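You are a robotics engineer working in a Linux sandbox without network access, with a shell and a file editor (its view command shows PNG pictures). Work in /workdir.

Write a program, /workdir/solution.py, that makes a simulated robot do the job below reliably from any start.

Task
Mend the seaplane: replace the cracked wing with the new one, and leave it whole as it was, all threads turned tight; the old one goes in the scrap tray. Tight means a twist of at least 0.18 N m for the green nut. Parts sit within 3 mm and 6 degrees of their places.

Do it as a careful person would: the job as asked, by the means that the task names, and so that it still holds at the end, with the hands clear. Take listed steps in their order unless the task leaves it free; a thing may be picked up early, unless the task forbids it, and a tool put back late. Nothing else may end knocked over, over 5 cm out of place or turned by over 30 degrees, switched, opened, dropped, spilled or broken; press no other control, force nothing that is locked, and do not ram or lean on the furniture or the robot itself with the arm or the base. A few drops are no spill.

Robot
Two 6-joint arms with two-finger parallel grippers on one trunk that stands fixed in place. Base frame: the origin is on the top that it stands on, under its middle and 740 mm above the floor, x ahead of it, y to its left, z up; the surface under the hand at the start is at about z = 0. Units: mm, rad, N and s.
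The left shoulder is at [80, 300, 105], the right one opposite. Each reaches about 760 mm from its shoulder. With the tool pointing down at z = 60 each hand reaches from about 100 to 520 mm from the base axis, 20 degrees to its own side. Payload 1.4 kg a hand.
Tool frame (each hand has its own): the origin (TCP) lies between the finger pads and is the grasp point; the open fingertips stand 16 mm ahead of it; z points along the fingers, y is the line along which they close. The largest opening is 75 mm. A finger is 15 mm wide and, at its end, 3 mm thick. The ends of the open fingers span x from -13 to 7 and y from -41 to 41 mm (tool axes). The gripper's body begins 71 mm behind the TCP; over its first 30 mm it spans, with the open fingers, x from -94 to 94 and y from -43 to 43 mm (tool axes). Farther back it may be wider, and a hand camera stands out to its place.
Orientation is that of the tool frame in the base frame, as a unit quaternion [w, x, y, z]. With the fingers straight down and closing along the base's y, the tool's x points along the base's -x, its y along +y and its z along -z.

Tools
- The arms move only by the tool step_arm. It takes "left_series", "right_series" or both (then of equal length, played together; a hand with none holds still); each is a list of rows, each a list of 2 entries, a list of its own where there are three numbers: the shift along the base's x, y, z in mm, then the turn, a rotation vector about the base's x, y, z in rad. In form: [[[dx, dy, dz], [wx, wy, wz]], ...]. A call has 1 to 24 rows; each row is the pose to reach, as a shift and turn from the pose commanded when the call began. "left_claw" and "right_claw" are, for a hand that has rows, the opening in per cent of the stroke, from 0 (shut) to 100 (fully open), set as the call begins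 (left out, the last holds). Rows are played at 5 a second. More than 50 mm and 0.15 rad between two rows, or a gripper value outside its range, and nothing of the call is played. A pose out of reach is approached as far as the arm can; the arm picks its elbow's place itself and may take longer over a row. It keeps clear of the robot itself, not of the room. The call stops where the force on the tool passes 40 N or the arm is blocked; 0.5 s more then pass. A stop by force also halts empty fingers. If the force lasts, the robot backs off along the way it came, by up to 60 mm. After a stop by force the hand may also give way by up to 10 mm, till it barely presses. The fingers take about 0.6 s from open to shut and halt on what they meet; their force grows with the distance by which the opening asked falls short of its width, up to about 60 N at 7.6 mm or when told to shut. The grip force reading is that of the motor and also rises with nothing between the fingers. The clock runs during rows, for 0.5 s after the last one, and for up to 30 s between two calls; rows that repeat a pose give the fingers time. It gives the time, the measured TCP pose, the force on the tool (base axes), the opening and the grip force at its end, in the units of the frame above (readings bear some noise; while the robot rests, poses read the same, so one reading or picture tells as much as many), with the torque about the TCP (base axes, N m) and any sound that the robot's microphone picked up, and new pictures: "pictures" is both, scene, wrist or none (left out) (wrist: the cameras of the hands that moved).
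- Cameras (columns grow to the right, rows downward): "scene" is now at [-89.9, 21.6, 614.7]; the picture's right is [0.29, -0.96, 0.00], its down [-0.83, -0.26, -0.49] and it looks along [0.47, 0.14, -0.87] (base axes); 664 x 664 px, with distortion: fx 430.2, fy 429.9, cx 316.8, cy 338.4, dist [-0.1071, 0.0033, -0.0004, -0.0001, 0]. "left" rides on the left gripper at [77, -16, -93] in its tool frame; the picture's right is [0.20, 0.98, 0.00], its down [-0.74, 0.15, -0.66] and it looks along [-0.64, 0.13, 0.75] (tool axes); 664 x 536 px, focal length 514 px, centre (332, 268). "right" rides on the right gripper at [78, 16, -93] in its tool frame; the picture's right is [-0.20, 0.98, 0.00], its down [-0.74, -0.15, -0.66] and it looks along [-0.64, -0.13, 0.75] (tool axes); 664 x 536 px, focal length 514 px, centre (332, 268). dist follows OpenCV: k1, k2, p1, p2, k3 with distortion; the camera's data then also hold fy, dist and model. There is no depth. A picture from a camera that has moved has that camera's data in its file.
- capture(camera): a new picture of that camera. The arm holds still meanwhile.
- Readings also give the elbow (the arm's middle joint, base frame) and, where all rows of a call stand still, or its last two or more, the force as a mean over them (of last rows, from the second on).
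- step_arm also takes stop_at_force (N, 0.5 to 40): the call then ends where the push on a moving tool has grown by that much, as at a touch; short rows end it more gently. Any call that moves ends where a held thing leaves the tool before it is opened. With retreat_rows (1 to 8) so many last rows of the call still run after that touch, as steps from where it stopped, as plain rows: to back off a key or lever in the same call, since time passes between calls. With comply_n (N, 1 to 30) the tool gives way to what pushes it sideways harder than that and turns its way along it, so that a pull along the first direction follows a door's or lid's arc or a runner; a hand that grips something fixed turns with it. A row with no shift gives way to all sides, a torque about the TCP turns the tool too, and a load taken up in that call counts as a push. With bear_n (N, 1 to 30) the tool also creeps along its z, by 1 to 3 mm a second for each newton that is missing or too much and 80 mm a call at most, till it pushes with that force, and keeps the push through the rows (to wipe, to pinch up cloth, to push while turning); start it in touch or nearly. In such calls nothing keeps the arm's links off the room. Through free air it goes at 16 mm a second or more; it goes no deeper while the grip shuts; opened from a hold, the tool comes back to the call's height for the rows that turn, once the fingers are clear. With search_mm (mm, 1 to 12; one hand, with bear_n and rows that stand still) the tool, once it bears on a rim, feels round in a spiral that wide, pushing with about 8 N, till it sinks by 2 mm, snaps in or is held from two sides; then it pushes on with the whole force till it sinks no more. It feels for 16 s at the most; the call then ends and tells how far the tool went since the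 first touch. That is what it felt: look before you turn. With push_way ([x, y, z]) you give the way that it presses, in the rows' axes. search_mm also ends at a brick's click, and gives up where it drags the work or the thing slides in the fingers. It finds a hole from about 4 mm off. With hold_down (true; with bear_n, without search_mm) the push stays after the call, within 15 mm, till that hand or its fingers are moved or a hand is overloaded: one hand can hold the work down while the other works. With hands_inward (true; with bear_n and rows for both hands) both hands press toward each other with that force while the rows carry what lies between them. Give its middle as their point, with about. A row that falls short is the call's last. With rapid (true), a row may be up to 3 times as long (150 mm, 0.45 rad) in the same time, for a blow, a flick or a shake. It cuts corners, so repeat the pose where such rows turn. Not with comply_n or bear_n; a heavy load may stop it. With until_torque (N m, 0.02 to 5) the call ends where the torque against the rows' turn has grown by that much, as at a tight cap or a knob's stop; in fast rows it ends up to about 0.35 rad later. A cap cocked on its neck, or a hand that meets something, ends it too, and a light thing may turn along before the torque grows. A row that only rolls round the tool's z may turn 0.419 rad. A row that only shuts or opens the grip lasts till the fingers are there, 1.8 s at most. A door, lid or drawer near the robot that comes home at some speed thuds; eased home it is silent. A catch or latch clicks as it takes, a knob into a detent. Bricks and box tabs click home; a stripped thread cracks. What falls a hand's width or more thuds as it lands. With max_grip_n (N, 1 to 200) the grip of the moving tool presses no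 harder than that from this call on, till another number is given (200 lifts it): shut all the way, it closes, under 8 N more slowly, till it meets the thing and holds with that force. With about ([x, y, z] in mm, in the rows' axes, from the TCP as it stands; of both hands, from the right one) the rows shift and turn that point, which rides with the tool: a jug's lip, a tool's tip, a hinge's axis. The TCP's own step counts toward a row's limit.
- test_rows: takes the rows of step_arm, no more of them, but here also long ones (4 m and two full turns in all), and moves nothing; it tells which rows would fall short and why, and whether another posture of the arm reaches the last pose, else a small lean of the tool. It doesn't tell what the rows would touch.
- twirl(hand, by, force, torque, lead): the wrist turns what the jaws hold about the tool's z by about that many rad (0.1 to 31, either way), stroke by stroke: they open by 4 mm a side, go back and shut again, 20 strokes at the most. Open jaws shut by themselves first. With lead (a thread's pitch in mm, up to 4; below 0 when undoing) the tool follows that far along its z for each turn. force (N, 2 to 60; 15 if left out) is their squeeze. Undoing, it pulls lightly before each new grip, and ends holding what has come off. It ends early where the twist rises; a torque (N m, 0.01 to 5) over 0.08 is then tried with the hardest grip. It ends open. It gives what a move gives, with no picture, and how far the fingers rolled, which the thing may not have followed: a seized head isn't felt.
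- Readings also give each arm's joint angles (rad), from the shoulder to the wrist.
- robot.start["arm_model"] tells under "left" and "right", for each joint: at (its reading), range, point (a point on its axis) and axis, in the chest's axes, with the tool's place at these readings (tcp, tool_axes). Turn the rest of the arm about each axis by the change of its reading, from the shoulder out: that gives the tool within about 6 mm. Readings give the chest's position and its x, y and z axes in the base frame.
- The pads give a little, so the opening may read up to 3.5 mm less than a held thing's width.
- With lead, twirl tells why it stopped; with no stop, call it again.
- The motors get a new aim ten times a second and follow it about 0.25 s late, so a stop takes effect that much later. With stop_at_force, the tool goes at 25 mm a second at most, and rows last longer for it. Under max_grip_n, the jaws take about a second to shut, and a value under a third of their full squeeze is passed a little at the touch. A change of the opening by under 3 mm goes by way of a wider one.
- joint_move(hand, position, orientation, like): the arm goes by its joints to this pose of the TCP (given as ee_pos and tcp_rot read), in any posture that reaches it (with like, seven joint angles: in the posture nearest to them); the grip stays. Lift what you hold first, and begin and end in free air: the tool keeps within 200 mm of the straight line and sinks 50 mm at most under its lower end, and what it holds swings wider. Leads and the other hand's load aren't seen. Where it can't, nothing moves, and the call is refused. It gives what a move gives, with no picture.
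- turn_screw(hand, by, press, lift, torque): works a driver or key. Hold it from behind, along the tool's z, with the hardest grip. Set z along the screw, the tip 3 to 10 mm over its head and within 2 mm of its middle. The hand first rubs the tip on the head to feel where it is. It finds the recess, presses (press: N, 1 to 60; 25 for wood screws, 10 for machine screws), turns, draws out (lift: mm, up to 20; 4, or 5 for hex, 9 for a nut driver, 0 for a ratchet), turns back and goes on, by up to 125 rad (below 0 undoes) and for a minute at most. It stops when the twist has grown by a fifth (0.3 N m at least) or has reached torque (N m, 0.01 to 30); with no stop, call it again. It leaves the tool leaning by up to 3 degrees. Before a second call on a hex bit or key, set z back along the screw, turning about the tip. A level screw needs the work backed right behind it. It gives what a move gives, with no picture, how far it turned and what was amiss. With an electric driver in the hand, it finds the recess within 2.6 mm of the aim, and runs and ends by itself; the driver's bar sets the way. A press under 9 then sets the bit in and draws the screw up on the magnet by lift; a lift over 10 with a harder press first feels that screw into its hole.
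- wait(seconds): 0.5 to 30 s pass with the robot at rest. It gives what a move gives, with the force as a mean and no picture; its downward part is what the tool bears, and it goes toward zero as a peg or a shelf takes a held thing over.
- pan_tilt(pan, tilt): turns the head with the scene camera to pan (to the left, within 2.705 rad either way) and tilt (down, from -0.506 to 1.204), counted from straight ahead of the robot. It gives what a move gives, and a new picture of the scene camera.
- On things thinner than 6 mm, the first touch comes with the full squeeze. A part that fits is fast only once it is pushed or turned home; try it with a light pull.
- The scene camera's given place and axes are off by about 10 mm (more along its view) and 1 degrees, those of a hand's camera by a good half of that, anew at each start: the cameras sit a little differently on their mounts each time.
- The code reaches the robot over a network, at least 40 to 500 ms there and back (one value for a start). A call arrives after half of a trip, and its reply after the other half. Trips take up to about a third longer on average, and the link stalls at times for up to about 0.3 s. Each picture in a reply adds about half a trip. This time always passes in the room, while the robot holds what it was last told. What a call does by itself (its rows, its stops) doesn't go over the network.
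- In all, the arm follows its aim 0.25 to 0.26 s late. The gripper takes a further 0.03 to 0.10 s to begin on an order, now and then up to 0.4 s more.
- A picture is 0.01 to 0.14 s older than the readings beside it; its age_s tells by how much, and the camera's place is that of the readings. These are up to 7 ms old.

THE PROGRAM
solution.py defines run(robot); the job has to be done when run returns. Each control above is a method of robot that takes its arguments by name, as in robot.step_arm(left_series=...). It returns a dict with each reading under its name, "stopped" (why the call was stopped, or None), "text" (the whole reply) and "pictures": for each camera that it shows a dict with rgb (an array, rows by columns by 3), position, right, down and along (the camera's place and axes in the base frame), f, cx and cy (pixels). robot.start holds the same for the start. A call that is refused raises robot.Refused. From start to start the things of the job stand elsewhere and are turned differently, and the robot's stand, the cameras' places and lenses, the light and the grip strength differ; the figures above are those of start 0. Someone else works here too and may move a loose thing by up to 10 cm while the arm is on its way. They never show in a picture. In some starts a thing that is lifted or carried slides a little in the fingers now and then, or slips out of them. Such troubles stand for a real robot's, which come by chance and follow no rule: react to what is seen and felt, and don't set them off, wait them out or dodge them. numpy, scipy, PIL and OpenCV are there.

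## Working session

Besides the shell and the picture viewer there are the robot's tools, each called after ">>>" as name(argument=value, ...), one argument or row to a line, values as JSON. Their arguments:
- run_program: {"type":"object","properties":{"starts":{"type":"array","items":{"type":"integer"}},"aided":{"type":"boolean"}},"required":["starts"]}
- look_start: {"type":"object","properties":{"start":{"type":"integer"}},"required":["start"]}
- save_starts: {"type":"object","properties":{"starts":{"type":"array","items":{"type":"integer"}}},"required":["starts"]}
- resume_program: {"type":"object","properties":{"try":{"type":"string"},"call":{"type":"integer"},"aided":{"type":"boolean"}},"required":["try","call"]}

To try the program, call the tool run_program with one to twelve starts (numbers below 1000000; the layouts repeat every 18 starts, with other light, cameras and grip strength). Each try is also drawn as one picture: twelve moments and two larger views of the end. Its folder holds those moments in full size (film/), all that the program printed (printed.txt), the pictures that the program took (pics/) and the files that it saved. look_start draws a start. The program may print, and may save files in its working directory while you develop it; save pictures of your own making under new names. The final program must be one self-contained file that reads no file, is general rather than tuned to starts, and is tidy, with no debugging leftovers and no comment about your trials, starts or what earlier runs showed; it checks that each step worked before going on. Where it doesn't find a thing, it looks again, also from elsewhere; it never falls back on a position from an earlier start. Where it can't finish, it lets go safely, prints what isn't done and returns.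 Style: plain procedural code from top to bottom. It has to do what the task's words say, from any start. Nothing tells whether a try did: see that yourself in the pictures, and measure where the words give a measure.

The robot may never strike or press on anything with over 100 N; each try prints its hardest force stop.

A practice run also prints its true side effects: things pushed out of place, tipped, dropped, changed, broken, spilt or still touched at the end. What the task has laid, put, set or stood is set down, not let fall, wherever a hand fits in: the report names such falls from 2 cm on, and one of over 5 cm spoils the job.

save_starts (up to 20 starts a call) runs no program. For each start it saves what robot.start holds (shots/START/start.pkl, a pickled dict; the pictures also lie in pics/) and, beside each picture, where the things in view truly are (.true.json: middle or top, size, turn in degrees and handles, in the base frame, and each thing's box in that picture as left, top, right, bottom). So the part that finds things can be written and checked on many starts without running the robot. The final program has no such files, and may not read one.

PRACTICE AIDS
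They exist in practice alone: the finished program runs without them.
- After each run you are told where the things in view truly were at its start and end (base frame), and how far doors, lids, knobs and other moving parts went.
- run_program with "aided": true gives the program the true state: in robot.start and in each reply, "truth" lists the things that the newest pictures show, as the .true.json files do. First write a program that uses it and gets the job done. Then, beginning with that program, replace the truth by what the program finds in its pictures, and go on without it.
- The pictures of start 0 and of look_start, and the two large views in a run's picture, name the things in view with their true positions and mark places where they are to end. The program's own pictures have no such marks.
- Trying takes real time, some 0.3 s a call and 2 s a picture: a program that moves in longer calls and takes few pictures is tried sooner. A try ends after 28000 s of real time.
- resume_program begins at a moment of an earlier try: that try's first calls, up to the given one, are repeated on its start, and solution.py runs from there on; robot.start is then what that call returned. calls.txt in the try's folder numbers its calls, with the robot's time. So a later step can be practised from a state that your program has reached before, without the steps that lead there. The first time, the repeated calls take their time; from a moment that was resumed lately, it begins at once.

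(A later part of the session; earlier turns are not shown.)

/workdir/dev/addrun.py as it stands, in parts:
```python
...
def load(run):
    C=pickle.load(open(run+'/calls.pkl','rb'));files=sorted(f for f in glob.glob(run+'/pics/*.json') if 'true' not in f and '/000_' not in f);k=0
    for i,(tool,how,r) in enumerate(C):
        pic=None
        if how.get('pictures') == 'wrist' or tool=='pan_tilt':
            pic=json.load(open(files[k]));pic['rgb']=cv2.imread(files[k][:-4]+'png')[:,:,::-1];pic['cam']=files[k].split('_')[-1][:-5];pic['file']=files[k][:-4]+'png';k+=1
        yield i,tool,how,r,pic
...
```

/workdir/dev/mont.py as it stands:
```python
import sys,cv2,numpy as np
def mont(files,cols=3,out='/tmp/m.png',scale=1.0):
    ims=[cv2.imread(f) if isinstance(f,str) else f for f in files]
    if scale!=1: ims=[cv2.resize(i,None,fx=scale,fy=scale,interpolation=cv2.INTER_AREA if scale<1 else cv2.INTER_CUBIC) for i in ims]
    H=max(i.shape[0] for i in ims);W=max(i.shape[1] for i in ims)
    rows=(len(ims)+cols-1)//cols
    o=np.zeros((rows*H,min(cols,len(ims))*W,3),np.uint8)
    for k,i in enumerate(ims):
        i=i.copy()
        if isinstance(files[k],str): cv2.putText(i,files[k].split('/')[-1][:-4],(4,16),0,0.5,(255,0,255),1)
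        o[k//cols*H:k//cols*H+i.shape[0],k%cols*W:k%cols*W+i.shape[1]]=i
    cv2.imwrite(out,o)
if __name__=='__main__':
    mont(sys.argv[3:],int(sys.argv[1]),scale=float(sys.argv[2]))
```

```bash
cd /workdir && cat src/70_nuts.py src/80_run.py; cat dev/hook.py; cat build.sh
```

```text
# ---------------------------------------------------------------- the nuts

PITCH = 2.0
TIGHT = 0.31  # N m; well over the 0.18 asked, for the reading is rough
BEARING = 11.0  # how far under a nut the soft arm aims in order to bear down on it


def nut_hold(nut, yaw, lean):
    """The tool on a nut, turned to this yaw about it."""
    return at(*nut[:3, 3], yaw) @ tip_pose(lean, tip_height(NUTS[0]))


def roll_range(hand, nut, lean):
    """The least and greatest yaw of the longest turn that the arm can make about a nut."""
    yaws = np.arctan2(*(nut[:3, 3] - foot(hand))[1::-1]) + np.arange(-130, 131, 4) * DEG
    best, first = (yaws[0], yaws[0]), None
    for yaw in yaws:
        if spare(hand, nut_hold(nut, yaw, lean)) < 3 * DEG:
            first = None
        else:
            first = yaw if first is None else first
            best = max(best, (first, yaw), key=np.ptp)
    return best


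def choose_turner(name):
    """The hand and lean that make the longest strokes on a nut at the top of its stud."""
    nut = level(job.pose['body'] @ PLACES[name], FREE + 2)

    def worth(choice):
        hand, lean = choice
        stroke = 60 * min(3, (np.ptp(roll_range(hand, nut, lean)) / DEG - 4) // 60)
        if np.ptp(roll_range(hand, up(nut, 8), lean)) < 70 * DEG:
            return -np.inf
        return stroke - 4.5 * abs(lean) / DEG - 0.1 * np.linalg.norm(nut[:3, 3] - foot(hand))

    return max(((hand, lean * DEG) for hand in HANDS for lean in (0, 4, 8, 12, 16, 20, 25)), key=worth)


def next_stroke(hand, nut, lean, way):
    """The yaw at which to grip a nut's flats for a turn this way, and how far the arm can then turn."""
    low, high = roll_range(hand, up(nut, 1), lean)
    begin, end = (low, high) if way > 0 else (high, low)
    yaw = begin + way * (way * (yaw_of(nut) + 30 * DEG - begin) % (60 * DEG))
    return yaw, way * (end - yaw)


def roll_path(hand, name, goal, angle, step=0.14):
    """Motor angles that turn the tool about a nut's axis by this angle, so that it ends at the goal."""
    def turned(T, by):
        axis = at(*apply(T @ inv(goal), job.pose[name][:3, 3]))
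        return axis @ at(yaw=by) @ inv(axis) @ T

    start, unturned = aimed(hand), turned(goal, -angle)
    return [motor_angles(hand, turned(blend(start, unturned, share), angle * share))
            for share in np.linspace(0, 1, int(abs(angle) / step) + 2)[1:]]


def look_at_nut(hand, name):
    if not sight_on_studs(hand_view(hand), name):
        raise Lost(name)


def reach_nut(hand, name, lean, way):
    """Bring the open fingers down round a nut that is on its stud."""
    for _ in range(4):
        before = job.pose[name]
        T = nut_hold(before, next_stroke(hand, before, lean, way)[0], lean)
        travel(hand, raised(hand, T, FREE + 22 - before[2, 3]), gape(name), look=True)
        look_at_nut(hand, name)
        if gap(before, job.pose[name])[0] < 8:
            if not glide(hand, frame(T[:3, :3], T[:3, 3] + job.pose[name][:3, 3] - before[:3, 3]), 6.0):
                return
            back_off(hand, 26)
    raise Lost(name)


def grip_nut(hand, name, lean, way, force=25):
    """Turn the open fingers back round a nut and shut them on its flats; gives how far they can turn it."""
    def roll_back(look):
        yaw, ahead = next_stroke(hand, job.pose[name], lean, way)
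        T = nut_hold(job.pose[name], yaw, lean)
        angle = motor_angles(hand, T)[5] - job.arm[hand].aim[5]
        angle += wrap(yaw_of(T) - yaw_of(aimed(hand)) - angle)
        if look or abs(angle) > 5 * DEG:
            path = roll_path(hand, name, T, angle, 0.25)
            play_rows(hand, path + path[-1:] * 2, gape(name), look=look, rapid=True)
        return T, ahead

    for _ in range(3):
        roll_back(True)
        look_at_nut(hand, name)
        T, ahead = roll_back(False)
        settle(hand, T, 1.0, 3)
        if close_on(hand, name, force):
            return ahead
        set_jaws(hand, gape(name))
    raise Lost(name)


def turn_nut(hand, name, angle, press=0.0):
    """Turn the gripped nut along its thread, and meanwhile draw the plane back toward where it stood."""
    nut = job.pose[name]
    homeward = (job.home @ PLACES[name])[:2, 3] - nut[:2, 3]
    homeward *= min(1.0, 4.0 / max(np.linalg.norm(homeward), 0.1)) * abs(angle) / np.pi * (not press)
    z = np.clip(nut[2, 3] + PITCH * angle / (2 * np.pi), SEATED, FREE)
    job.pose[name] = at(*(nut[:2, 3] + homeward), z, yaw_of(nut) + angle)
    T = up(job.pose[name] @ inv(job.arm[hand].grip), -press)
    play_rows(hand, roll_path(hand, name, T, angle), touching=True)


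def release_nut(hand, name, strained=False):
    """Open the fingers, after easing off if the arm was pressing or pulling."""
    job.arm[hand].load = None
    if strained:
        glide(hand, where(hand), 4.0, touching=True)
    set_jaws(hand, gape(name))


def unscrew(name):
    """Turn a nut off its stud; gives the hand that then holds it."""
    hand, lean = choose_turner(name)
    reach_nut(hand, name, lean, 1)
    for _ in range(45):
        ahead = grip_nut(hand, name, lean, 1)
        left = (FREE - job.pose[name][2, 3]) / PITCH * 2 * np.pi
        turn_nut(hand, name, min(ahead, np.pi, max(left, 0) + 120 * DEG))
        if job.pose[name][2, 3] > FREE - 1.1 and lift_free(hand, name, 9):
            back_off(hand, 12)
            return hand
        release_nut(hand, name)
    raise Stuck(f'the {name} does not come off')


def start_thread(name):
    """Fetch a nut, set it on its stud and turn it until the thread holds it. Gives the hand and its lean."""
    hand, lean = choose_turner(name)
    arm, hold = job.arm[hand], at(yaw=90 * DEG) @ tip_pose(lean, tip_height(name))
    take_for(name, list, [(0, hand, at(yaw=k * 60 * DEG) @ hold) for k in range(6)])
    for aside in ((0, 0), (0, 0), (1, 0), (-1, 0), (0, 1), (0, -1)):
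        top = level(job.pose['body'] @ PLACES[name], FREE)
        yaw = roll_range(hand, up(top, 9), lean)[1] - 6 * DEG
        place = inv(job.pose['body']) @ level(nut_hold(top, yaw, lean) @ arm.grip, FREE)
        place[:2, 3] = PLACES[name][:2, 3] + aside
        goal = line_up(hand, place, 4)
        if goal is None:
            continue
        lower(hand, goal, (-3,))
        job.pose[name] = goal
        turn_nut(hand, name, -min(np.pi, yaw - roll_range(hand, top, lean)[0]), press=3)
        T = where(hand)
        glide(hand, up(T, 5), 2.0, touching=True)
        if where(hand)[2, 3] < T[2, 3] + 2.5:
            job.on_plane.append(name)
            release_nut(hand, name, strained=True)
            return hand, lean
        back_off(hand, 10)
    put_aside(hand)
    raise Lost(name)


def twist_on_nut(hand):
    """The twist that the fingers put on the nut, by two reckonings of which the lesser counts (N m)."""
    force, moment = np.array(job.now[hand + '_force']), job.now[hand + '_moment'][2]
    return min(moment, moment + np.cross(where(hand)[:3, 0] * WRIST_TO_TCP[0] / 1000, force)[2])


def tighten(hand, name, lean):
    """Bear down on a nut, so that the plane can't turn along, and turn it in small steps until it is tight."""
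    arm = job.arm[hand]
    for _ in range(6):
        ahead = grip_nut(hand, name, lean, -1, force=200)
        nut, turned, firm, twisting = job.pose[name], 0.0, 0, 0.0
        glide(hand, up(nut @ inv(arm.grip), -BEARING), 3.0, touching=True)
        while turned < ahead - 4 * DEG and firm < 2:
            turned = min(ahead, turned + (3 if twisting > 0.14 else 10) * DEG)
            glide(hand, up(nut @ at(yaw=-turned) @ inv(arm.grip), -BEARING), touching=True)
            twisting = twist_on_nut(hand)
            firm = firm + 1 if twisting > TIGHT else 0
        job.pose[name] = level(nut @ at(yaw=-turned), max(SEATED, nut[2, 3] - PITCH * turned / (2 * np.pi)))
        release_nut(hand, name, strained=True)
        if firm >= 2:
            look_at_nut(hand, name)
            if job.pose[name][2, 3] < SEATED + 1:
                job.tight[name] = yaw_of(inv(job.pose['body']) @ job.pose[name])
                return


def screw_on(name):
    """Bring a nut onto its stud, if it is not there, and turn it down until it is tight."""
    def attempt():
        if name in job.on_plane:
            hand, lean = choose_turner(name)
            reach_nut(hand, name, lean, -1)
        else:
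            hand, lean = start_thread(name)
        for strokes in range(45):
            if job.pose[name][2, 3] < SEATED + 1.0:
                tighten(hand, name, lean)
                break
            if strokes > 2 and job.pose[name][2, 3] > FREE - 1.0:
                put_aside(unscrew(name))
                return
            ahead = grip_nut(hand, name, lean, -1)
            left = (job.pose[name][2, 3] - SEATED - 0.65) / PITCH * 2 * np.pi
            turn_nut(hand, name, -np.clip(left, 0, min(ahead, np.pi)))
            release_nut(hand, name)
        back_off(hand, 30)

    keep_trying(name, lambda: name in job.tight, attempt)


# ---------------------------------------------------------------- the job

def begin(robot):
    job.robot, job.scene_mount = robot, at()
    job.arm = {hand: SimpleNamespace(offsets=np.zeros(6), stand=at(), angles=np.zeros(6), ahead=np.zeros(6), width=OPEN,
                                     mount=usual_mount(hand), mount_by_fingers=usual_mount(hand),
                                     parked=True, load=None, grip=None, span=None) for hand in HANDS}
    job.pose, job.tight = {'robot': at()}, {}
    job.on_plane = [name for name in PLACES if name != 'new wing']
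    job.bare, job.shunned = np.uint8(0), []
    take_in(dict(robot.start, pictures={}))
    for arm in job.arm.values():
        arm.aim = arm.angles


def take_apart(name):
    """Take a part off. One that falls where no hand gets at it is left until the wings are out of the way."""
    try:
        take_off(name)
    except Stuck:
        if name in job.on_plane or any(arm.load for arm in job.arm.values()):
            raise


def gather():
    for name in NUTS + ('yellow wing', 'cabin'):
        take_off(name)


STEPS = [(survey,), (take_apart, 'first nut'), (take_apart, 'second nut'), (take_apart, 'yellow wing'),
         (take_apart, 'cabin'), (scrap, 'cracked wing'), (gather,), (put_on, 'new wing'), (put_on, 'cabin'),
         (put_on, 'yellow wing'), (screw_on, 'first nut'), (screw_on, 'second nut'), (park_both,)]


def run(robot):
    begin(robot)
    for step, *what in STEPS:
        step(*what)



# ---- dev hook
import pickle, time, traceback, os, json
np.set_printoptions(precision=1, suppress=True, linewidth=250)
LOGF = open('log.txt', 'w'); CALLS = []; DRAW = [True]; DEPTH = [0]; LAST = {}; BASE = [0]
def log(*a): print(f'[{BASE[0] + len(CALLS)}]' + ' ' * DEPTH[0], *a, file=LOGF, flush=True)
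def D6(T): return untwist(T) * [1, 1, 1, 57.3, 57.3, 57.3]
def P4(T): return np.r_[T[:3, 3], yaw_of(T) / DEG, tilt_of(T) / DEG]
def short(a):
    if isinstance(a, np.ndarray) and a.shape == (4, 4): return str(P4(a))
    if isinstance(a, (float, np.floating)): return f'{a:.2f}'
    if isinstance(a, (tuple, list)): return '(' + ','.join(short(b) for b in a[:8]) + ')'
    if isinstance(a, dict) or callable(a) or isinstance(a, SimpleNamespace): return '.'
    return str(a)
_order = order
def order(tool, **how):
    r = _order(tool, **how)
    CALLS.append((tool, how, {k: v for k, v in r.items() if k != 'pictures'}))
    extra = [l for l in r['text'].split('\n') if not l.startswith(('left_', 'right_', 'chest', 'head', 'time_s', 'truth', 'left joints', 'right joints')) and l.strip() and 'picture' not in l]
    if r.get('stopped') or extra: log('!!', tool, r.get('stopped'), '|', ' '.join(extra)[:300])
    if r.get('pictures') and 'truth' in r:
        now = {}
        for t in r['truth']:
            if 'centre' in t and t['name'] != 'seaplane leaflet': now.setdefault(t['name'], []).append(tuple(int(v) for v in (*t['centre'], t['yaw'], t['tilt'])))
        ch = {k[:10]: v for k, v in now.items() if LAST.get(k) != v}; LAST.update(now)
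        if ch: log('TRUTH', ch)
    return r
_fit = fit; NF = [0]; FITS = []
def named(things): return [(next(k for k, v in {**SHAPES, **FINGERS}.items() if v is s), X) for s, X in things]
def draw_fit(view, group, pose, others=()):
    im = (view['rgb'][:, :, ::-1] * 255).astype(np.uint8).copy(); cam = inv(view['pose'])
    things = [(s, cam @ pose @ X) for s, X in group] + [(s, cam @ X) for s, X in others] + view['fingers']
    for s, X in group:
        _, px, n, paints = outline(view, s, cam @ pose @ X, things)
        if len(px):
            q, ok = find_edges(view, px, n, paints, 3); ok &= np.abs(((q - px) * n).sum(1)) < 1.3
            for u, g in zip(px, ok): cv2.circle(im, tuple((u * 16).astype(int)), 20, (255, 255, 0) if g else (255, 0, 255), -1, cv2.LINE_AA, 4)
    return im
def fit(view, group, guess, spread, others=(), reach=12, prior=None):
    f = _fit(view, group, guess, spread, others, reach, prior); NF[0] += 1
    log(f'fit#{NF[0]} n{len(group)} r{int(reach)} {f.count}/{f.expected}={f.share:.2f} d', D6(inv(guess) @ f.pose), 'sd', f.doubt * [1, 1, 1, 57, 57, 57])
    FITS.append(dict(n=NF[0], call=len(CALLS) - 1, pose=view['pose'], fingers=named(view['fingers']), group=named(group), guess=guess, spread=spread, others=named(others), reach=reach, prior=prior, result=f.pose, share=f.share))
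    if DRAW[0]: cv2.imwrite(f'f{NF[0]:03d}.jpg', draw_fit(view, group, f.pose, others), [1, 80])
    return f
def hand_state(h):
    n = job.now; return f"{h[0]} {P4(where(h))} F{np.array(n[h + '_force'])} Mz {n[h + '_moment'][2]:.2f} w{n[h + '_grip_width']}"
def traced(name, after=None):
    f = globals()[name]
    def g(*a, **k):
        if not after: log(name, *[short(b) for b in a])
        DEPTH[0] += 1
        try: r = f(*a, **k)
        except Exception as e: DEPTH[0] -= 1; log(name, 'RAISED', repr(e)); raise
        DEPTH[0] -= 1
        if after: log(name, '=', short(r), after(*a))
        return r
    globals()[name] = g
def _err(h, goal, *a): return f"{hand_state(h)} err{np.r_[where(h)[:3, 3] - goal[:3, 3], gap(where(h), goal)[1] / DEG]} spare {spare(h, goal) / DEG:.0f}"
for n in 'take lay_down line_up slide_on recover locate put_aside reach_nut unscrew start_thread tighten lift_free lower refind_plane take_for'.split():
    if n in globals(): traced(n)
def _rows(h, path, *a): return f"n{len(path)} " + _err(h, true_pose(h, path[-1]))
traced('play_rows', _rows)
for n in 'choose_grip choose_spot choose_turner look_at sight_part plane_hangs find_on_studs check_grip twist_on_nut find_furniture'.split(): traced(n, lambda *a: '')
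traced('close_on', lambda h, *a: hand_state(h)); traced('sight_on_studs', lambda v, n: n in job.pose and f"AT {P4(inv(job.pose['body']) @ job.pose[n])} z {job.pose[n][2, 3]:.2f} drift {P4(inv(job.home) @ job.pose['body'])}")
def checkpoint(name):
    pickle.dump(({k: v for k, v in vars(job).items() if k not in ('robot', 'now')}, BASE[0] + len(CALLS)), open(f'job{name}.pkl', 'wb'))
def restore(robot, path):
    d, BASE[0] = pickle.load(open('/workdir/runs/' + path, 'rb')); vars(job).update(d); job.robot = robot; take_in(dict(robot.start, pictures={}))
RESUME = None; STOP = 99
def run(robot):
    t0 = time.time(); first = 0
    try:
        if RESUME: restore(robot, f'{RESUME[0]}/job{RESUME[1]}.pkl'); first = RESUME[1]
        else: begin(robot)
        for k, (step, *what) in list(enumerate(STEPS))[first:STOP]:
            checkpoint(k); log('=====', k, step.__name__, *what, 'sim', job.now['time_s'], 'real', round(time.time() - t0)); DRAW[0] = k > 0
            step(*what)
            if k == 0: log('SURVEY', {n: P4(p) for n, p in job.pose.items() if n in ('body', 'tray', 'leaflet', 'new wing')})
    except Exception: checkpoint('X'); log(traceback.format_exc()); print('EXC', traceback.format_exc().split('\n')[-2])
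    finally:
        log('END real', round(time.time() - t0), 'cpu', round(time.process_time()), 'sim', job.now['time_s']); pickle.dump(CALLS, open('calls.pkl', 'wb')); pickle.dump(FITS, open('fits.pkl', 'wb'))
#!/bin/bash
# usage: build.sh [dev files...]
cd /workdir; cat src/*.py > solution.py; for f in "$@"; do cat dev/$f.py >> solution.py; done; python3 -m py_compile solution.py && wc -l solution.py
```

```bash
cd /workdir && cat dev/lg.sh; cat dev/nuts.py; ls runs | tail -12; K=10 python3 dev/nuts.py 020_start2 020_start3 | cut -c1-1500
```

```text
#!/bin/bash
# lg.sh RUN from to [grep -v pattern]
awk -v a=$2 -v b=$3 '{n=substr($1,2,length($1)-2)+0; if($1 ~ /^\[[0-9]+\]$/ && n>=a && n<=b) print}' /workdir/runs/$1/log.txt | grep -v "${4:-zzzz}" | sed -E 's/ +/ /g; s/\[ /[/g; s/play_rows = False/mv/; s/ sd \[.*//; s/\(\(0.00.*//' | cut -c1-${W:-170}
import re,sys,os
K=int(os.environ.get('K',0))
for r in sys.argv[1:]:
    o=[]
    for l in open(f'/workdir/runs/{r}/log.txt'):
        if '=====' in l:
            if o and len(o)>3 and int(o[0].split(':')[1])>=K: print(*o)
            o=[r[4:]+':'+l.split()[2]]
        m=re.search(r'sight_on_studs = (\w+) .* z ([\d.]+) drift \[\s*(\S+)\s+(\S+)\s+\S+\s+(\S+)',l)
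        if m: o.append(f"{'' if m[1]=='True' else 'X'}{float(m[2])-100:.1f}({float(m[5]):.0f})"); last=m
        m=re.search(r'turn_nut = (\S+)',l)
        if m and abs(float(m[1]))>0.9: o.append('r'+m[1])
        m=re.search(r'twist_on_nut = (\S+)',l)
        if m: o.append('t'+m[1].replace('0.','.'))
        if 'lift_free' in l: o.append(f'LIFT d{last[3]},{last[4]}')
        if 'plane_hangs = True' in l: o.append('HANGS')
        if 'start_thread' in l and 'RAISED' not in l: o.append('START')
        if ' tighten' in l and 'RAISED' not in l: o.append('T:')
        if 'recover' in l: o.append('REC'+l.split()[0])
    if len(o)>3 and int(o[0].split(':')[1])>=K: print(*o)
019_start0
019_start12
019_start15
019_start16
020_start0
020_start1
020_start12
020_start15
020_start16
020_start17
020_start2
020_start3
start2:10 START LIFT d8.1,-5.5 47.3(9) 46.5(10) 45.8(8) 45.0(8) 44.2(8) 43.5(8) 42.9(7) 42.1(5) 41.4(5) 40.7(5) 40.0(5) 39.3(3) 38.7(1) 38.1(1) 37.4(1) T: 36.7(0) t.09 t.03 t-.04 t-.04 t.03 t.00 t.07 t-.03 t-.15 t-.04 t-.07 t.08 36.0(-1) t-.03 t.00 t-.04 t.06 t-.01 t.06 t.13 t.35 t.26 t.23 t.33 t.38 X36.0(-10) REC[606] 35.6(-10) 35.6(-10) T: X35.6(-10) REC[617] 35.8(-10) 35.9(-10) T: X35.9(-10) REC[628] 35.7(-10) 35.7(-10) T: X35.7(-10) REC[639] 36.2(-10) 36.1(-10) T: X36.1(-10) REC[650] 35.5(-10) 35.6(-10) T: X35.6(-10) REC[661] 35.6(-10) 35.7(-10) T: X35.7(-10) REC[672] 35.6(-10) 35.7(-9) T: X35.7(-10) REC[683] 35.6(-10) 35.7(-10) T: X35.7(-10)
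start3:10 START LIFT d9.5,1.3 46.1(7) 45.6(6) 44.6(2) 43.7(-2) 42.7(-3) X41.7(-5) REC[475] 40.7(-5) 40.9(-5) 41.2(-5) 40.4(-6) 39.5(-7) 38.6(-8) X37.6(-8) REC[514] 36.7(-8) X36.7(-8) REC[520] 36.7(-8) X36.7(-8) REC[526] 36.7(-8) X36.7(-8) REC[532] 36.7(-8) X36.7(-8) REC[538] 36.7(-8) X36.7(-8) REC[544] 36.7(-8) X36.7(-8) REC[550] 36.6(-8) X36.6(-8)
```

```bash
cd /workdir && W=200 dev/lg.sh 020_start2 598 625 "play_rows"
```

```text
[598] twist_on_nut = 0.13 
[599] twist_on_nut = 0.35 
[600] twist_on_nut = 0.26 
[601] twist_on_nut = 0.23 
[602] twist_on_nut = 0.33 
[603] twist_on_nut = 0.38 
[606] TRUTH {'seaplane b': [(270, -27, 70, -127, 0)], 'new wing': [(243, -8, 77, -127, 0)], 'cabin bloc': [(243, -7, 100, -127, 0)], 'yellow win': [(243, -7, 123, -127, 0)], 'green nut': [(263, 19, 13
[606] fit#300 n4 r35 194/314=0.62 d [-1.4 1.7 -0.7 0. -0.2 -9.2]
[606] fit#301 n1 r10 22/45=0.49 d [-0.1 -0.1 -0.5 -0. -0. 8.7]
[606] fit#302 n1 r10 13/48=0.27 d [-0. -0. -0.4 0. -0. -14.7]
[606] fit#303 n1 r10 22/45=0.49 d [-0.1 -0.1 -0.5 -0. -0. -10. ]
[606] fit#304 n1 r10 23/48=0.48 d [0.1 0.1 -1.4 0. 0. -19.1]
[606] fit#305 n1 r10 23/48=0.48 d [0.1 0.1 -1.5 0. 0. -1.7]
[606] fit#306 n1 r10 22/48=0.46 d [0.1 -0. -1.4 0. 0. 17.5]
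[606] fit#307 n1 r10 7/48=0.15 d [-0. -0. -0.5 -0. 0. -19.9]
[606] fit#308 n1 r10 7/45=0.16 d [-0. -0. -0.5 0. -0. -3.8]
[606] fit#309 n1 r10 5/48=0.10 d [0. 0. -0.4 0. 0. 17.6]
[606] fit#310 n1 r10 6/48=0.12 d [-0. -0. -0. 0. -0. -17.8]
[606] fit#311 n1 r10 7/48=0.15 d [0. 0. 0. 0. -0. 1.1]
[606] fit#312 n1 r10 4/48=0.08 d [0. -0. 0. 0. 0. 19.9]
[606] sight_on_studs = False AT [-33. -0. 136. 148.4 0. ] z 136.00 drift [-6.9 -12.4 0. -10. 0. ]
[606] tighten RAISED Lost('first nut')
[606] recover first nut
[608] refind_plane first nut
[611] fit#313 n5 r17 475/663=0.72 d [0.7 -1.1 -0.2 -0. -0.1 0.5]
[611] find_furniture = True 
[612] fit#314 n4 r28 292/478=0.61 d [0.1 0.4 -0.3 -0. -0.4 -0.5]
[612] fit#315 n1 r10 25/46=0.54 d [0.1 0. -1.4 0. 0. -12. ]
[612] fit#316 n1 r10 24/48=0.50 d [0.1 0. -1.4 0. 0. 6. ]
[612] fit#317 n1 r10 24/48=0.50 d [0.1 -0.1 -1.4 0. -0. 17.2]
[612] fit#318 n1 r10 8/48=0.17 d [-0. -0. -0.1 0. 0. -5.6]
[612] fit#319 n1 r10 9/46=0.20 d [0. 0. -0.2 0. 0. 11.6]
[612] fit#320 n1 r10 7/48=0.15 d [-0. -0. -0.6 -0. 0. -10.6]
[612] fit#321 n1 r10 7/48=0.15 d [0. -0. -0.6 0. 0. -4.8]
[612] fit#322 n1 r10 5/48=0.10 d [0. 0. -0.5 0. -0. -4.6]
[612] fit#323 n1 r10 3/48=0.06 d [-0. -0. -0.6 0. 0. -12. ]
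[612] sight_on_studs = True AT [-33. 0. 135.6 -12. 0. ] z 135.55 drift [-6.3 -13.3 0. -10. 0. ]
[612] find_on_studs = True 
[612] choose_turner = (right,0.21) 
[612] reach_nut right first nut 0.21 -1
[615] fit#324 n4 r30 107/196=0.55 d [0. -0.8 0.4 0.1 -0.1 0.3]
[615] fit#325 n1 r10 36/48=0.75 d [0.2 -0. 0.3 0. 0. -11.7]
[615] sight_on_studs = True AT [-33. 0. 135.6 -23.8 0. ] z 135.63 drift [-6.4 -14.1 0. -9.7 0. ]
[616] tighten right first nut 0.21
[617] fit#326 n4 r35 119/220=0.54 d [0.1 0.7 0.8 0. -0.3 -0.2]
[617] fit#327 n1 r10 12/48=0.25 d [0. -0. 0.5 0. 0. -14.6]
[617] fit#328 n1 r10 13/48=0.27 d [0. -0. 0.6 0. 0. 5. ]
[617] fit#329 n1 r10 11/48=0.23 d [0. -0. 0.3 -0. -0. -11.4]
[617] fit#330 n1 r10 7/48=0.15 d [0. -0. -0.8 0. -0. -10.6]
[617] fit#331 n1 r10 10/48=0.21 d [0. -0. -1. 0. -0. 3.5]
[617] fit#332 n1 r10 15/48=0.31 d [-0. 0. -0.5 0. -0. 1.1]
[617] fit#333 n1 r10 8/48=0.17 d [-0. 0. -0.6 0. 0. 20.7]
[617] fit#334 n1 r10 4/48=0.08 d [0. 0. -0.6 -0. -0. 6.4]
[617] fit#335 n1 r10 7/48=0.15 d [0. 0. -0.6 0. 0. 0.9]
[617] fit#336 n1 r10 8/48=0.17 d [-0. 0. 0. 0. 0. 20.2]
[617] fit#337 n1 r10 5/48=0.10 d [0. 0. -0.3 -0. 0. -19. ]
[617] fit#338 n1 r10 5/48=0.10 d [0. -0. -0.4 0. 0. 0.6]
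[617] sight_on_studs = False AT [-33. 0. 135.6 -23.8 0. ] z 135.63 drift [-6.3 -13.4 0. -9.9 0. ]
[617] tighten RAISED Lost('first nut')
[617] recover first nut
[619] refind_plane first nut
[622] fit#339 n5 r17 477/663=0.72 d [-0.2 -0.2 -0.2 -0. -0.1 0.4]
[622] find_furniture = True 
[623] fit#340 n4 r28 272/447=0.61 d [0.4 0.2 -0.2 0.1 -0.4 -0.3]
[623] fit#341 n1 r10 26/46=0.57 d [0.1 0. -1.2 -0. 0. -11.5]
[623] fit#342 n1 r10 22/46=0.48 d [0.1 0. -1.1 0. 0. 5. ]
[623] fit#343 n1 r10 17/48=0.35 d [0.1 -0.1 -1.2 0. 0. 20.6]
[623] fit#344 n1 r10 9/48=0.19 d [0. 0. 0.1 0. 0. -6.3]
[623] fit#345 n1 r10 7/48=0.15 d [0. 0. -0.3 0. 0. 13.1]
[623] fit#346 n1 r10 5/48=0.10 d [-0. 0. -0.4 -0. 0. -12.3]
[623] fit#347 n1 r10 7/48=0.15 d [-0. -0. -0. 0. 0. -5.6]
[623] fit#348 n1 r10 4/48=0.08 d [0. -0. -0.6 0. -0. 7.2]
[623] fit#349 n1 r10 3/48=0.06 d [-0. 0. -0.6 -0. 0. -11.4]
[623] sight_on_studs = True AT [-33. -0. 135.8 -11.5 0. ] z 135.85 drift [-6.1 -13.5 0. -9.8 0. ]
[623] find_on_studs = True 
[623] choose_turner = (right,0.21) 
[623] reach_nut right first nut 0.21 -1
```

```bash
cd /workdir && R=runs/020_start2; python3 dev/mont.py 3 1 $R/f300.jpg $R/f301.jpg $R/f315.jpg $R/f325.jpg $R/f326.jpg $R/f327.jpg
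```

```text
(no output)
```

View /tmp/m.png

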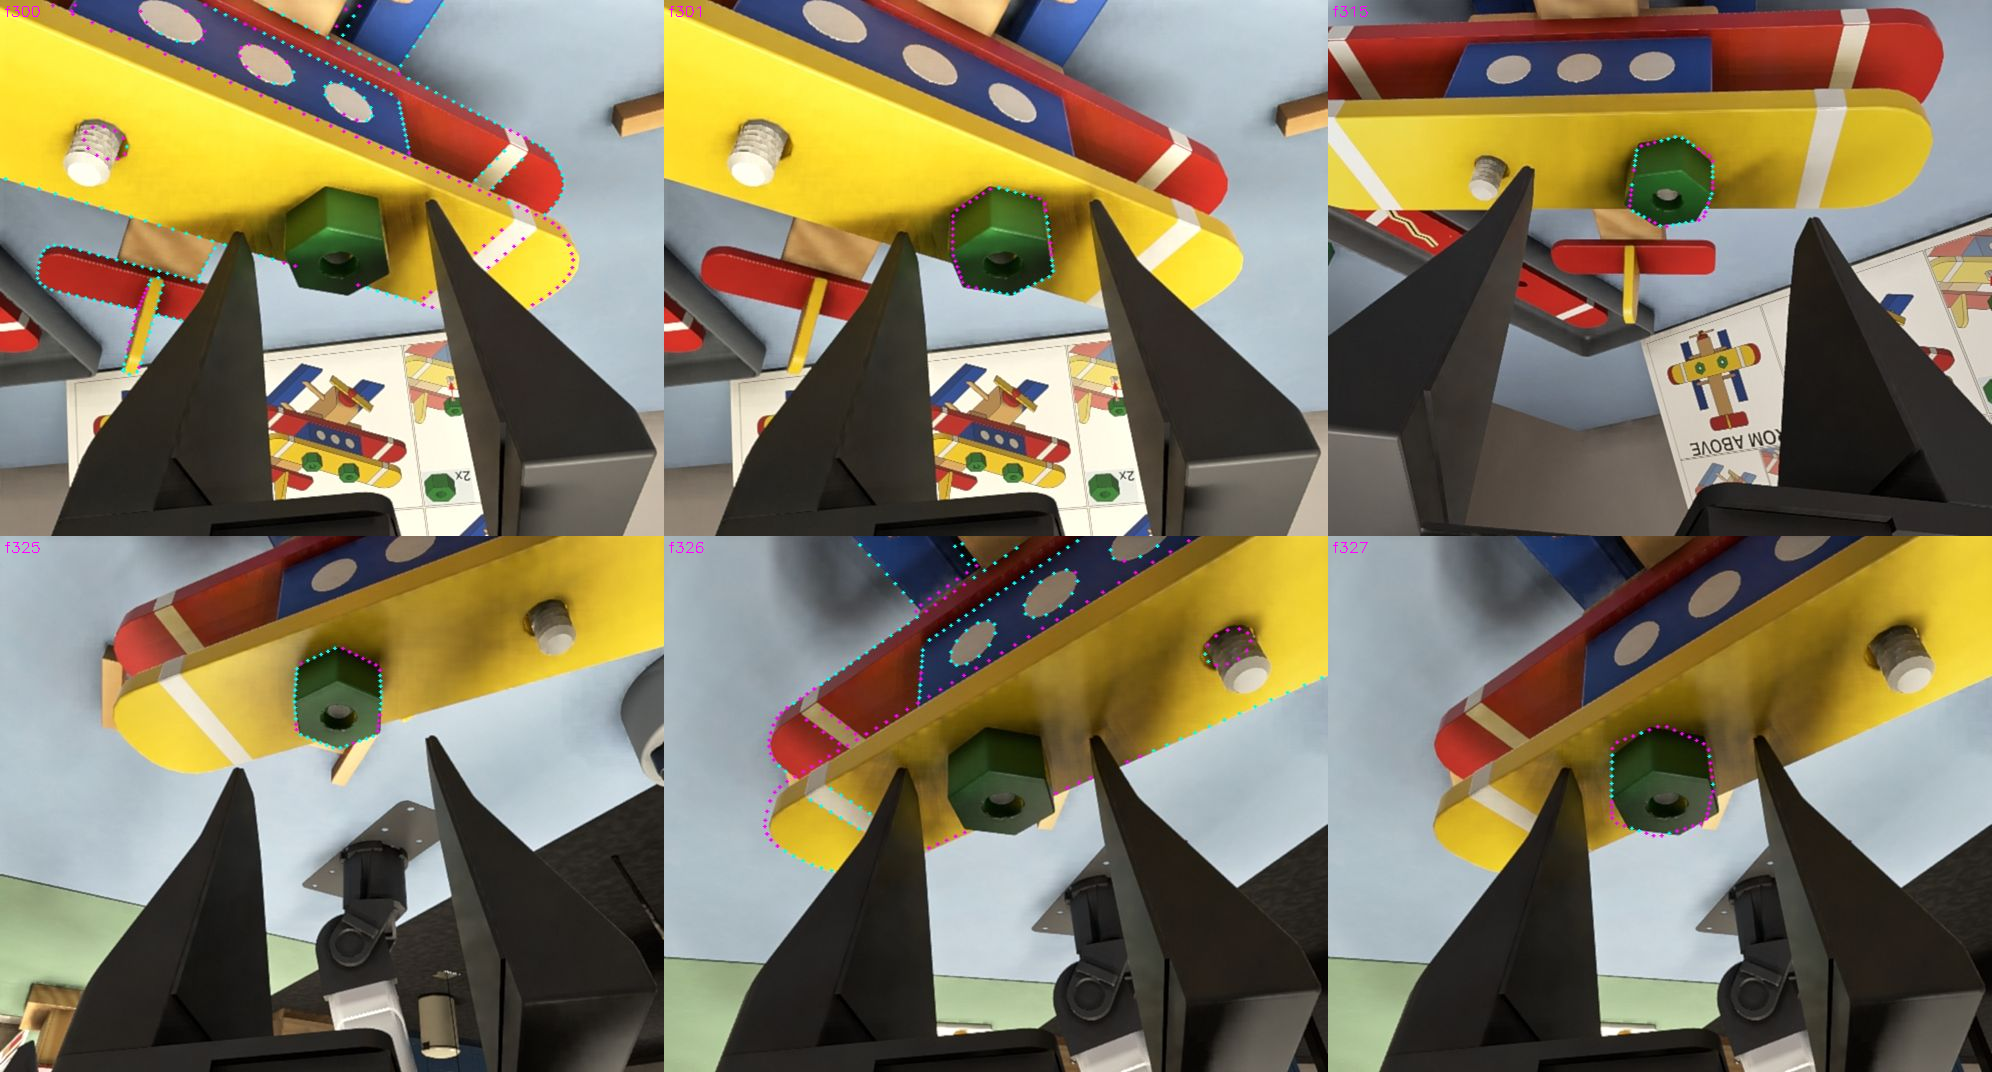

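```bash
cd /workdir && ls runs/020_start0 | grep -v '^f[0-9]' ; cat runs/020_start0/printed.txt | head; K=1 python3 dev/nuts.py 020_start0 020_start17 | cut -c1-1800; python3 - <<'E'
import pickle
C=pickle.load(open('runs/020_start0/calls.pkl','rb'))
for c in C[::-1]:
    if 'truth' in c[2] and c[2]['truth']:
        for t in c[2]['truth']: print(t)
        break
E
```

```text
calls.pkl
calls.txt
film
film.png
fits.pkl
job0.pkl
job1.pkl
job10.pkl
job11.pkl
job12.pkl
job2.pkl
job3.pkl
job4.pkl
job5.pkl
job6.pkl
job7.pkl
job8.pkl
job9.pkl
log.txt
pics
printed.txt
solution.py
start0:1 36.0(-0) 36.0(0) 37.0(1) 37.9(2) 38.9(1) 39.9(2) 40.9(2) 41.8(2) 42.8(2) 43.8(2) 44.8(2) 45.8(2) 46.8(2) LIFT d-1.4,0.1
start0:2 36.0(3) 36.0(2) 37.0(4) 37.9(4) 38.9(8) 39.9(8) 40.9(8) 41.8(10) 42.8(10) 43.8(11) 44.9(12) 45.9(12) 46.9(12) LIFT d9.9,-4.4
start0:8 LIFT d13.1,-4.6 LIFT d13.1,-4.6 REC[354] LIFT d13.1,-4.6 0.0(14)
start0:10 START LIFT d13.2,-4.9 46.9(13) 45.9(12) 44.8(9) 43.8(8) 42.8(6) 41.8(4) 40.8(3) 39.8(3) 38.8(3) 37.8(2) T: 36.8(3) t.08 t.02 t-.04 t.04 t.04 t-.02 t.04 t.05 t.06 t.01 t.03 t.01 t-.03 t.01 t-.08 t.19 t.26 t.07 t.33 t.28 t.28 t.46 t.18 t.30 t.42 t.32 X36.0(3) REC[537] 35.6(3) 35.8(3) T: 35.9(3) t.28 t.30 t.10 t.21 t.33 t.15 t.23 t.17 t.27 t.21 t.36 t.22 t.25 t.28 t.26 t.30 t.26 t.48 t.42 X36.0(3) REC[570] 36.5(3) 36.5(3) T: 36.4(3) t.07 t.20 t.34 t.16 t.35 t.18 t.29 t.13 t.22 t.22 t.30 t.25 t.44 t.30 t.30 t.28 t.25 t.48 t.46 X36.0(3) REC[603] 36.3(4) 36.1(4) T: 36.0(4) t.60 t.59 36.0(2)
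start0:11 START LIFT d-3.2,1.8 47.3(5) 46.6(5) 45.9(5) 45.3(5) 44.7(5) 44.1(6) 43.5(6) 42.8(6) 42.2(6) 41.5(6) 40.8(7) 40.1(7) 39.5(7) 38.8(8) 38.1(8) 37.5(8) T: 36.8(8) t.07 t.09 t.08 t.17 t.13 t.23 t.45 t.52 36.3(6)
start17:1 36.0(0) 36.0(-0) 36.9(2) 37.8(3) 38.8(3) 39.8(3) 40.7(3) 41.7(3) 42.7(3) 43.7(4) 44.7(4) 45.7(4) 46.7(4) LIFT d0.9,-1.7
start17:2 36.0(4) 36.0(4) 36.9(5) 37.9(5) 38.8(5) 39.8(5) 40.8(5) 41.8(6) 42.8(6) 43.7(7) 44.7(7) 45.7(7) 46.7(7) LIFT d7.7,-2.7
start17:10 START LIFT d8.4,-2.1 46.8(6) 45.8(2) 44.7(-1) 43.7(-2) 42.7(-2) 41.7(-3) 40.7(-3) 39.6(-2) 38.6(-2) X37.6(-3) REC[477] 36.6(-2) 36.7(-3) T: 37.0(-2) t.01 t.05 t.06 t.05 t.05 t.07 t.00 t-.10 t-.03 t-.06 t.01 t-.05 t.05 t-.05 t-.09 t-.01 t-.11 t-.03 t-.07 t.01 36.1(-3) t.03 t.02 t.05 t.05 t.06 t-.04 t.04 t-.07 t.01 t-.07 t-.02 t.07 t.11 t.10 t.27 t-.07 t.25 t.32 t.10 t.34 X36.0(-3) REC[540] 35.8(-3) 35.7(-3) T: 35.7(-3) t.36 t.51 35.9(-13)
start17:11 START LIFT d-10.2,-8.8 45.9(-17) 44.9(-17) 43.8(-17) 42.8(-16) 41.8(-16) 40.8(-16) 39.8(-15) 38.8(-15) 37.8(-15) T: 36.8(-14) t.05 t.05 t.03 t.06 t.01 t.05 t.05 t.05 t.05 t.10 t.08 t.03 t.05 t.03 t.05 t.03 t.05 t.06 t-.07 t.05 t-.01 t-.09 t-.07 t-.07 35.9(-21) t-.04 t.02 t-.06 t-.01 t.06 t.04 t.03 t.05 t.16 t.14 t.18 t.19 t.28 t.37 t.37 X36.0(-21) REC[706] 35.7(-30) 35.6(-30) T: 35.5(-30) t.22 t.26 t.33 t.33 35.8(-43)
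{'name': 'seaplane body', 'centre': [139.0, 117.0, 70.0], 'size': [138.0, 237.0, 140.0], 'yaw': 137.0, 'tilt': 0, 'foot_top_z': [0.0, 140.0]}
{'name': 'new wing', 'centre': [162.0, 142.0, 77.0], 'size': [270.0, 48.0, 10.0], 'yaw': 138.0, 'tilt': 0, 'foot_top_z': [72.0, 82.0]}
{'name': 'cabin block', 'centre': [161.0, 142.0, 100.0], 'size': [94.0, 42.0, 36.0], 'yaw': 138.0, 'tilt': 0, 'foot_top_z': [82.0, 118.0]}
{'name': 'yellow wing', 'centre': [162.0, 142.0, 123.0], 'size': [240.0, 48.0, 10.0], 'yaw': 138.0, 'tilt': 0, 'foot_top_z': [118.0, 128.0]}
{'name': 'green nut', 'centre': [186.0, 119.0, 136.0], 'size': [27.0, 31.0, 16.0], 'yaw': 175.0, 'tilt': 0, 'foot_top_z': [128.0, 144.0]}
{'name': 'green nut', 'centre': [137.0, 164.0, 136.0], 'size': [27.0, 31.0, 16.0], 'yaw': 69.0, 'tilt': 0, 'foot_top_z': [128.0, 144.0]}
{'name': 'cracked wing', 'centre': [360.0, -122.0, 9.0], 'size': [270.0, 48.0, 10.0], 'yaw': 179.0, 'tilt': 0, 'foot_top_z': [4.0, 14.0]}
{'name': 'scrap', 'top': [355.0, -120.0, 4.0], 'size': [104.0, 314.0], 'yaw': -90.0}
{'name': 'wing rest', 'centre': [385.0, 329.0, 7.0], 'size': [64.0, 182.0, 14.0], 'yaw': -57.0, 'tilt': 0, 'foot_top_z': [0.0, 14.0]}
{'name': 'scrap tray', 'centre': [355.0, -120.0, 14.0], 'size': [110.0, 320.0, 28.0], 'yaw': -90.0, 'tilt': 0, 'foot_top_z': [0.0, 28.0]}
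```

```bash
cd /workdir && W=200 dev/lg.sh 020_start3 472 475 "play_rows" | head -30;  W=200 dev/lg.sh 020_start3 518 520 "play_rows" | head -30
```

```text
[475] TRUTH {'seaplane b': [(322, 42, 70, -84, 0)], 'new wing': [(289, 39, 77, -84, 0)], 'cabin bloc': [(289, 38, 100, -84, 0)], 'yellow win': [(290, 39, 123, -84, 0)], 'green nut': [(286, 71, 142, -1
[475] fit#200 n4 r36 182/268=0.68 d [-1.4 1.7 -0.5 -0.1 -0.1 -2.5]
[475] fit#201 n1 r10 20/46=0.43 d [-0.1 -0.2 0.2 -0. 0. 4.1]
[475] fit#202 n1 r10 16/48=0.33 d [-0. -0.1 0.2 0. 0. 17.1]
[475] fit#203 n1 r10 21/46=0.46 d [-0.1 -0.2 0.3 -0. 0. -15. ]
[475] fit#204 n1 r10 5/48=0.10 d [-0. -0. 2.3 0. 0. 7.1]
[475] fit#205 n1 r10 15/46=0.33 d [-0.1 -0.2 4.8 -0. 0. 1.4]
[475] fit#206 n1 r10 15/48=0.31 d [-0.2 -0. 4.7 0. 0. 17.3]
[475] fit#207 n1 r10 19/48=0.40 d [-0. -0.1 0. 0. 0. -16.1]
[475] fit#208 n1 r10 21/46=0.46 d [-0.1 -0.2 -0. -0. 0. 1.6]
[475] fit#209 n1 r10 17/48=0.35 d [-0.2 -0.1 -0. 0. 0. 17.2]
[475] fit#210 n1 r10 5/48=0.10 d [0. -0. -2.6 -0. -0. 8.4]
[475] fit#211 n1 r10 6/45=0.13 d [-0. -0. -1.7 -0. 0. 2.9]
[475] fit#212 n1 r10 10/48=0.21 d [-0. -0.1 -4.1 -0. 0. 8.2]
[475] sight_on_studs = False AT [-29.2 -1.4 141.7 -22.7 0. ] z 141.73 drift [-8.3 3.1 0. -5.2 0. ]
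[475] recover first nut
[518] fit#294 n5 r16 535/692=0.77 d [1.6 -0.8 -0.1 -0.1 0.1 0.1]
[518] find_furniture = True 
[519] fit#295 n4 r27 316/409=0.77 d [-0.3 -0.4 0.1 -0.4 0.3 -0.2]
[519] fit#296 n1 r10 48/48=1.00 d [0.1 -0.1 -0.3 0. -0. -19.7]
[519] sight_on_studs = True AT [-33. 0. 136.7 -19.7 0. ] z 136.66 drift [-8.5 5.9 0. -8.4 0. ]
[519] find_on_studs = True 
[519] choose_turner = (left,0.14) 
[519] reach_nut left first nut 0.14 -1
[520] fit#297 n4 r32 183/256=0.71 d [-1.1 1.2 -1.1 -0.2 0. 0.3]
[520] fit#298 n1 r10 20/48=0.42 d [-0.1 -0.2 0.7 0. -0. -4.9]
[520] fit#299 n1 r10 21/48=0.44 d [-0.1 -0.2 0.6 0. -0. 14.4]
[520] fit#300 n1 r10 9/46=0.20 d [-0. -0. 0.5 0. 0. -5.6]
[520] fit#301 n1 r10 9/46=0.20 d [-0. -0. 0.3 -0. 0. -7.7]
[520] fit#302 n1 r10 21/48=0.44 d [-0.1 -0.2 0.4 0. -0. -4.7]
[520] fit#303 n1 r10 21/48=0.44 d [-0.2 -0. 0.4 0. -0. 14.4]
[520] fit#304 n1 r10 8/48=0.17 d [0. -0. -2.4 -0. 0. 3.1]
[520] fit#305 n1 r10 14/46=0.30 d [-0. -0.2 -4. -0. 0. -2.6]
[520] fit#306 n1 r10 14/48=0.29 d [-0.2 -0.1 -3.9 -0. 0. 15. ]
[520] fit#307 n1 r10 3/48=0.06 d [-0. -0. 0.2 -0. 0. -23.3]
[520] fit#308 n1 r10 10/48=0.21 d [-0. -0. 0.2 -0. 0. -6.8]
[520] fit#309 n1 r10 4/48=0.08 d [-0. -0. -0.1 -0. 0. 13.1]
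[520] sight_on_studs = False AT [-33. -0. 136.7 -19.7 0. ] z 136.66 drift [-9.4 7.2 0. -8.1 0. ]
[520] reach_nut RAISED Lost('first nut')
[520] recover first nut
```

```bash
cd /workdir && cat dev/fl.py; cat dev/bench.py | head -50; for r in 12 15 16 17; do grep -B14 "sight_on_studs = False" runs/020_start$r/log.txt | grep -E "n[45] |False" | head -6 | cut -c1-150; done
```

```text
exec(open('/workdir/dev/addrun.py').read().split("if __name__")[0])
ALL={**SHAPES,**FINGERS}
def unn(l): return [(ALL[k],X) for k,X in l]
def fits(run,skip=None):
    pics={i:pic for i,tool,how,r,pic in load(run) if pic};last=None
    for f in pickle.load(open(run+'/fits.pkl','rb')):
        if skip and skip(f): continue
        c=max(i for i in pics if i<=f['call'])
        if c!=last: v=make_view(pics[c]);last=c
        yield f,dict(v,pose=f['pose'],fingers=unn(f['fingers']),file=pics[c]['file'],cam=pics[c]['cam'])
def paint_map(view,things,step=4):
    h,w=view['rgb'].shape[:2];u,v=np.meshgrid(np.arange(0,w,step),np.arange(0,h,step))
    rays=unit(np.c_[(np.c_[u.ravel(),v.ravel()]-view['centre'])/view['focal'],np.ones(u.size)])
    cam=inv(view['pose']);return cast([(s,cam@X) for s,X in things]+view['fingers'],rays)[1].reshape(u.shape)
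exec(open('/workdir/dev/fl.py').read())
def draw_fit(view, group, pose, others=()):
    im = (view['rgb'][:, :, ::-1] * 255).astype(np.uint8).copy(); cam = inv(view['pose'])
    things = [(s, cam @ pose @ X) for s, X in group] + [(s, cam @ X) for s, X in others] + view['fingers']
    for s, X in group:
        _, px, n, paints = outline(view, s, cam @ pose @ X, things)
        if len(px):
            q, ok = find_edges(view, px, n, paints, 3); ok &= np.abs(((q - px) * n).sum(1)) < 1.3
            for u, g in zip(px, ok): cv2.circle(im, tuple((u * 16).astype(int)), 20, (255, 255, 0) if g else (255, 0, 255), -1, cv2.LINE_AA, 4)
    return im
if __name__=='__main__':
  R={};os.makedirs('/tmp/b',exist_ok=True);os.system('rm /tmp/b/*')
  for run in sys.argv[1:]:
    seen=set()
    for f,v in fits(run,lambda f:f['share']<0.3):
        key=(v['file'],f['group'][0][0])
        if key in seen: continue
        seen.add(key)
        if abs(np.linalg.det(f['guess'])-1)>1e-4: continue
        g=fit(v,unn(f['group']),f['guess'],f['spread'],unn(f['others']),f['reach'])
        R.setdefault((f['group'][0][0],len(f['group'])),[]).append((g.share,f['share'],gap(g.pose,f['result'])[0],run[5:],f['n']))
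        if g.share<0.66: cv2.imwrite(f"/tmp/b/{g.share:.2f}_{run[5:]}_{f['n']}.jpg",draw_fit(v,unn(f['group']),g.pose,unn(f['others'])))
  for k,l in R.items():
    a=np.array([x[:3] for x in l]);print(k,len(l),'new',np.percentile(a[:,0],[0,10,50]),'old',np.percentile(a[:,1],[0,10,50]),'moved',np.percentile(a[:,2],[50,90,100]))
[433] play_rows = False n15 l [ 164.3   57.5  156.7 -158.2    3.7] F[ 0.7 -0.7 -0.2] Mz -0.02 w52.5 err[ 0.2 -0.9 -0.1  0.4] spare 6
[433]  fit#202 n4 r39 148/231=0.64 d [-2.3  1.7 -0.7 -0.  -0.1 -1.7] sd [0.2 0.2 0.2 0.1 0.1 0.1]
[433] sight_on_studs = False AT [ -36.1    2.5  144.9 -155.3    0. ] z 144.94 drift [6.8 0.5 0.  6.8 0. ]
[439]  play_rows = False n22 l [ 160.6   58.5  180.2 -158.     2.2] F[0.5 0.  1. ] Mz 0.02 w52.0 err[-2.6  0.5 -1.3  0.4] spare 3
[439]   fit#222 n4 r34 173/249=0.69 d [-0.1  0.5 -1.  -0.1  0.  -0.1] sd [0.2 0.2 0.2 0.1 0.1 0.1]
[439]  sight_on_studs = False AT [-33.   -0.  143.5 -33.    0. ] z 143.47 drift [ 7.7 -0.6  0.   6.5  0. ]
[543]  play_rows = False n11 r [ 351.5  -71.4  147.8 -110.6    7.8] F[-0.2  1.2 -0.3] Mz -0.04 w51.9 err[-0.7 -0.8 -0.6  0.3] spare 9
[543]   fit#270 n4 r39 129/150=0.86 d [ 0.9 -0.6  0.9  0.1  0.1 -1.3] sd [0.2 0.2 0.2 0.1 0.1 0.1]
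[543]  sight_on_studs = False AT [-33.   -0.  136.3 149.2   0. ] z 136.25 drift [-13.7 -12.    0.   -7.2   0. ]
[548]   play_rows = False n21 r [ 333.4  -84.9  186.  -142.    11.9] F[-1.3 -1.5 -0.1] Mz 0.00 w74.8 err[-0.1  0.9  0.3  0.2] spare 9
[548]    fit#284 n4 r31 156/320=0.49 d [-1.5  0.4 -0.6  0.2 -0.  -0.7] sd [0.2 0.2 0.2 0.1 0.1 0.1]
[548]    fit#285 n4 r15 157/321=0.49 d [-1.7  2.7 -0.6  0.2 -0.  -0.7] sd [0.2 0.2 0.2 0.1 0.1 0.1]
[606]  play_rows = False n4 l [ 331.6  141.   148.9 -139.6    5. ] F[ 2.3 -1.3  6.6] Mz -0.04 w25.9 err[-1.5  0.5 11.2  1.2] spare 10
[607]  play_rows = False n2 l [ 328.8  138.8  147.9 -148.9    4.3] F[-0.8  1.5  5. ] Mz 0.19 w25.9 err[-4.3 -1.6 10.3  1. ] spare 10
[608]  play_rows = False n2 l [ 329.8  139.6  148.2 -157.9    4.2] F[-2.6  2.2  2.5] Mz 0.25 w25.9 err[-3.3 -0.9 10.6  1.9] spare 11
[609]  play_rows = False n2 l [ 329.   138.8  148.3 -168.2    4.3] F[ 0.7 -1.4  6.9] Mz 0.33 w25.9 err[-4.1 -1.6 10.6  1.6] spare 11
[610]  play_rows = False n1 l [ 328.8  138.8  148.3 -170.9    4.4] F[ 1.8 -0.6  7. ] Mz 0.42 w25.9 err[-4.4 -1.6 10.6  1.9] spare 11
[611]  play_rows = False n3 l [ 328.7  138.6  148.9 -170.8    4.4] F[ 1.8  1.5 -1.5] Mz -0.02 w25.9 err[-0.1 -0.2  0.6  0.1] spare 9
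[477] play_rows = False n15 l [ 226.1   68.6  149.9 -145.5    3.9] F[-0.3 -0.1  0.2] Mz -0.03 w52.2 err[-0.5 -0.5  0.4  0.5] spare 8
[477]  fit#208 n4 r39 113/157=0.72 d [-2.7  0.6 -0.6 -0.1 -0.  -1.2] sd [0.3 0.2 0.2 0.1 0.1 0.1]
[477] sight_on_studs = False AT [ -29.     0.1  137.6 -166.8    0. ] z 137.60 drift [-12.6  -0.5   0.   -3.3   0. ]
[533]  play_rows = False n2 l [221.9  78.5 146.1  33.5   5.2] F[-1.4  0.5  8.2] Mz 0.25 w26.0 err[-10.    3.8   9.2   2.3] spare 10
[534]  play_rows = False n1 l [222.7  78.2 146.3  30.6   5.2] F[-1.5 -1.1  7.1] Mz 0.33 w26.0 err[-9.3  3.5  9.4  2.4] spare 10
[535]  play_rows = False n1 l [222.5  79.3 146.3  26.9   5.1] F[-1.1  0.8  5.3] Mz 0.10 w26.0 err[-9.5  4.7  9.3  1.8] spare 10
```

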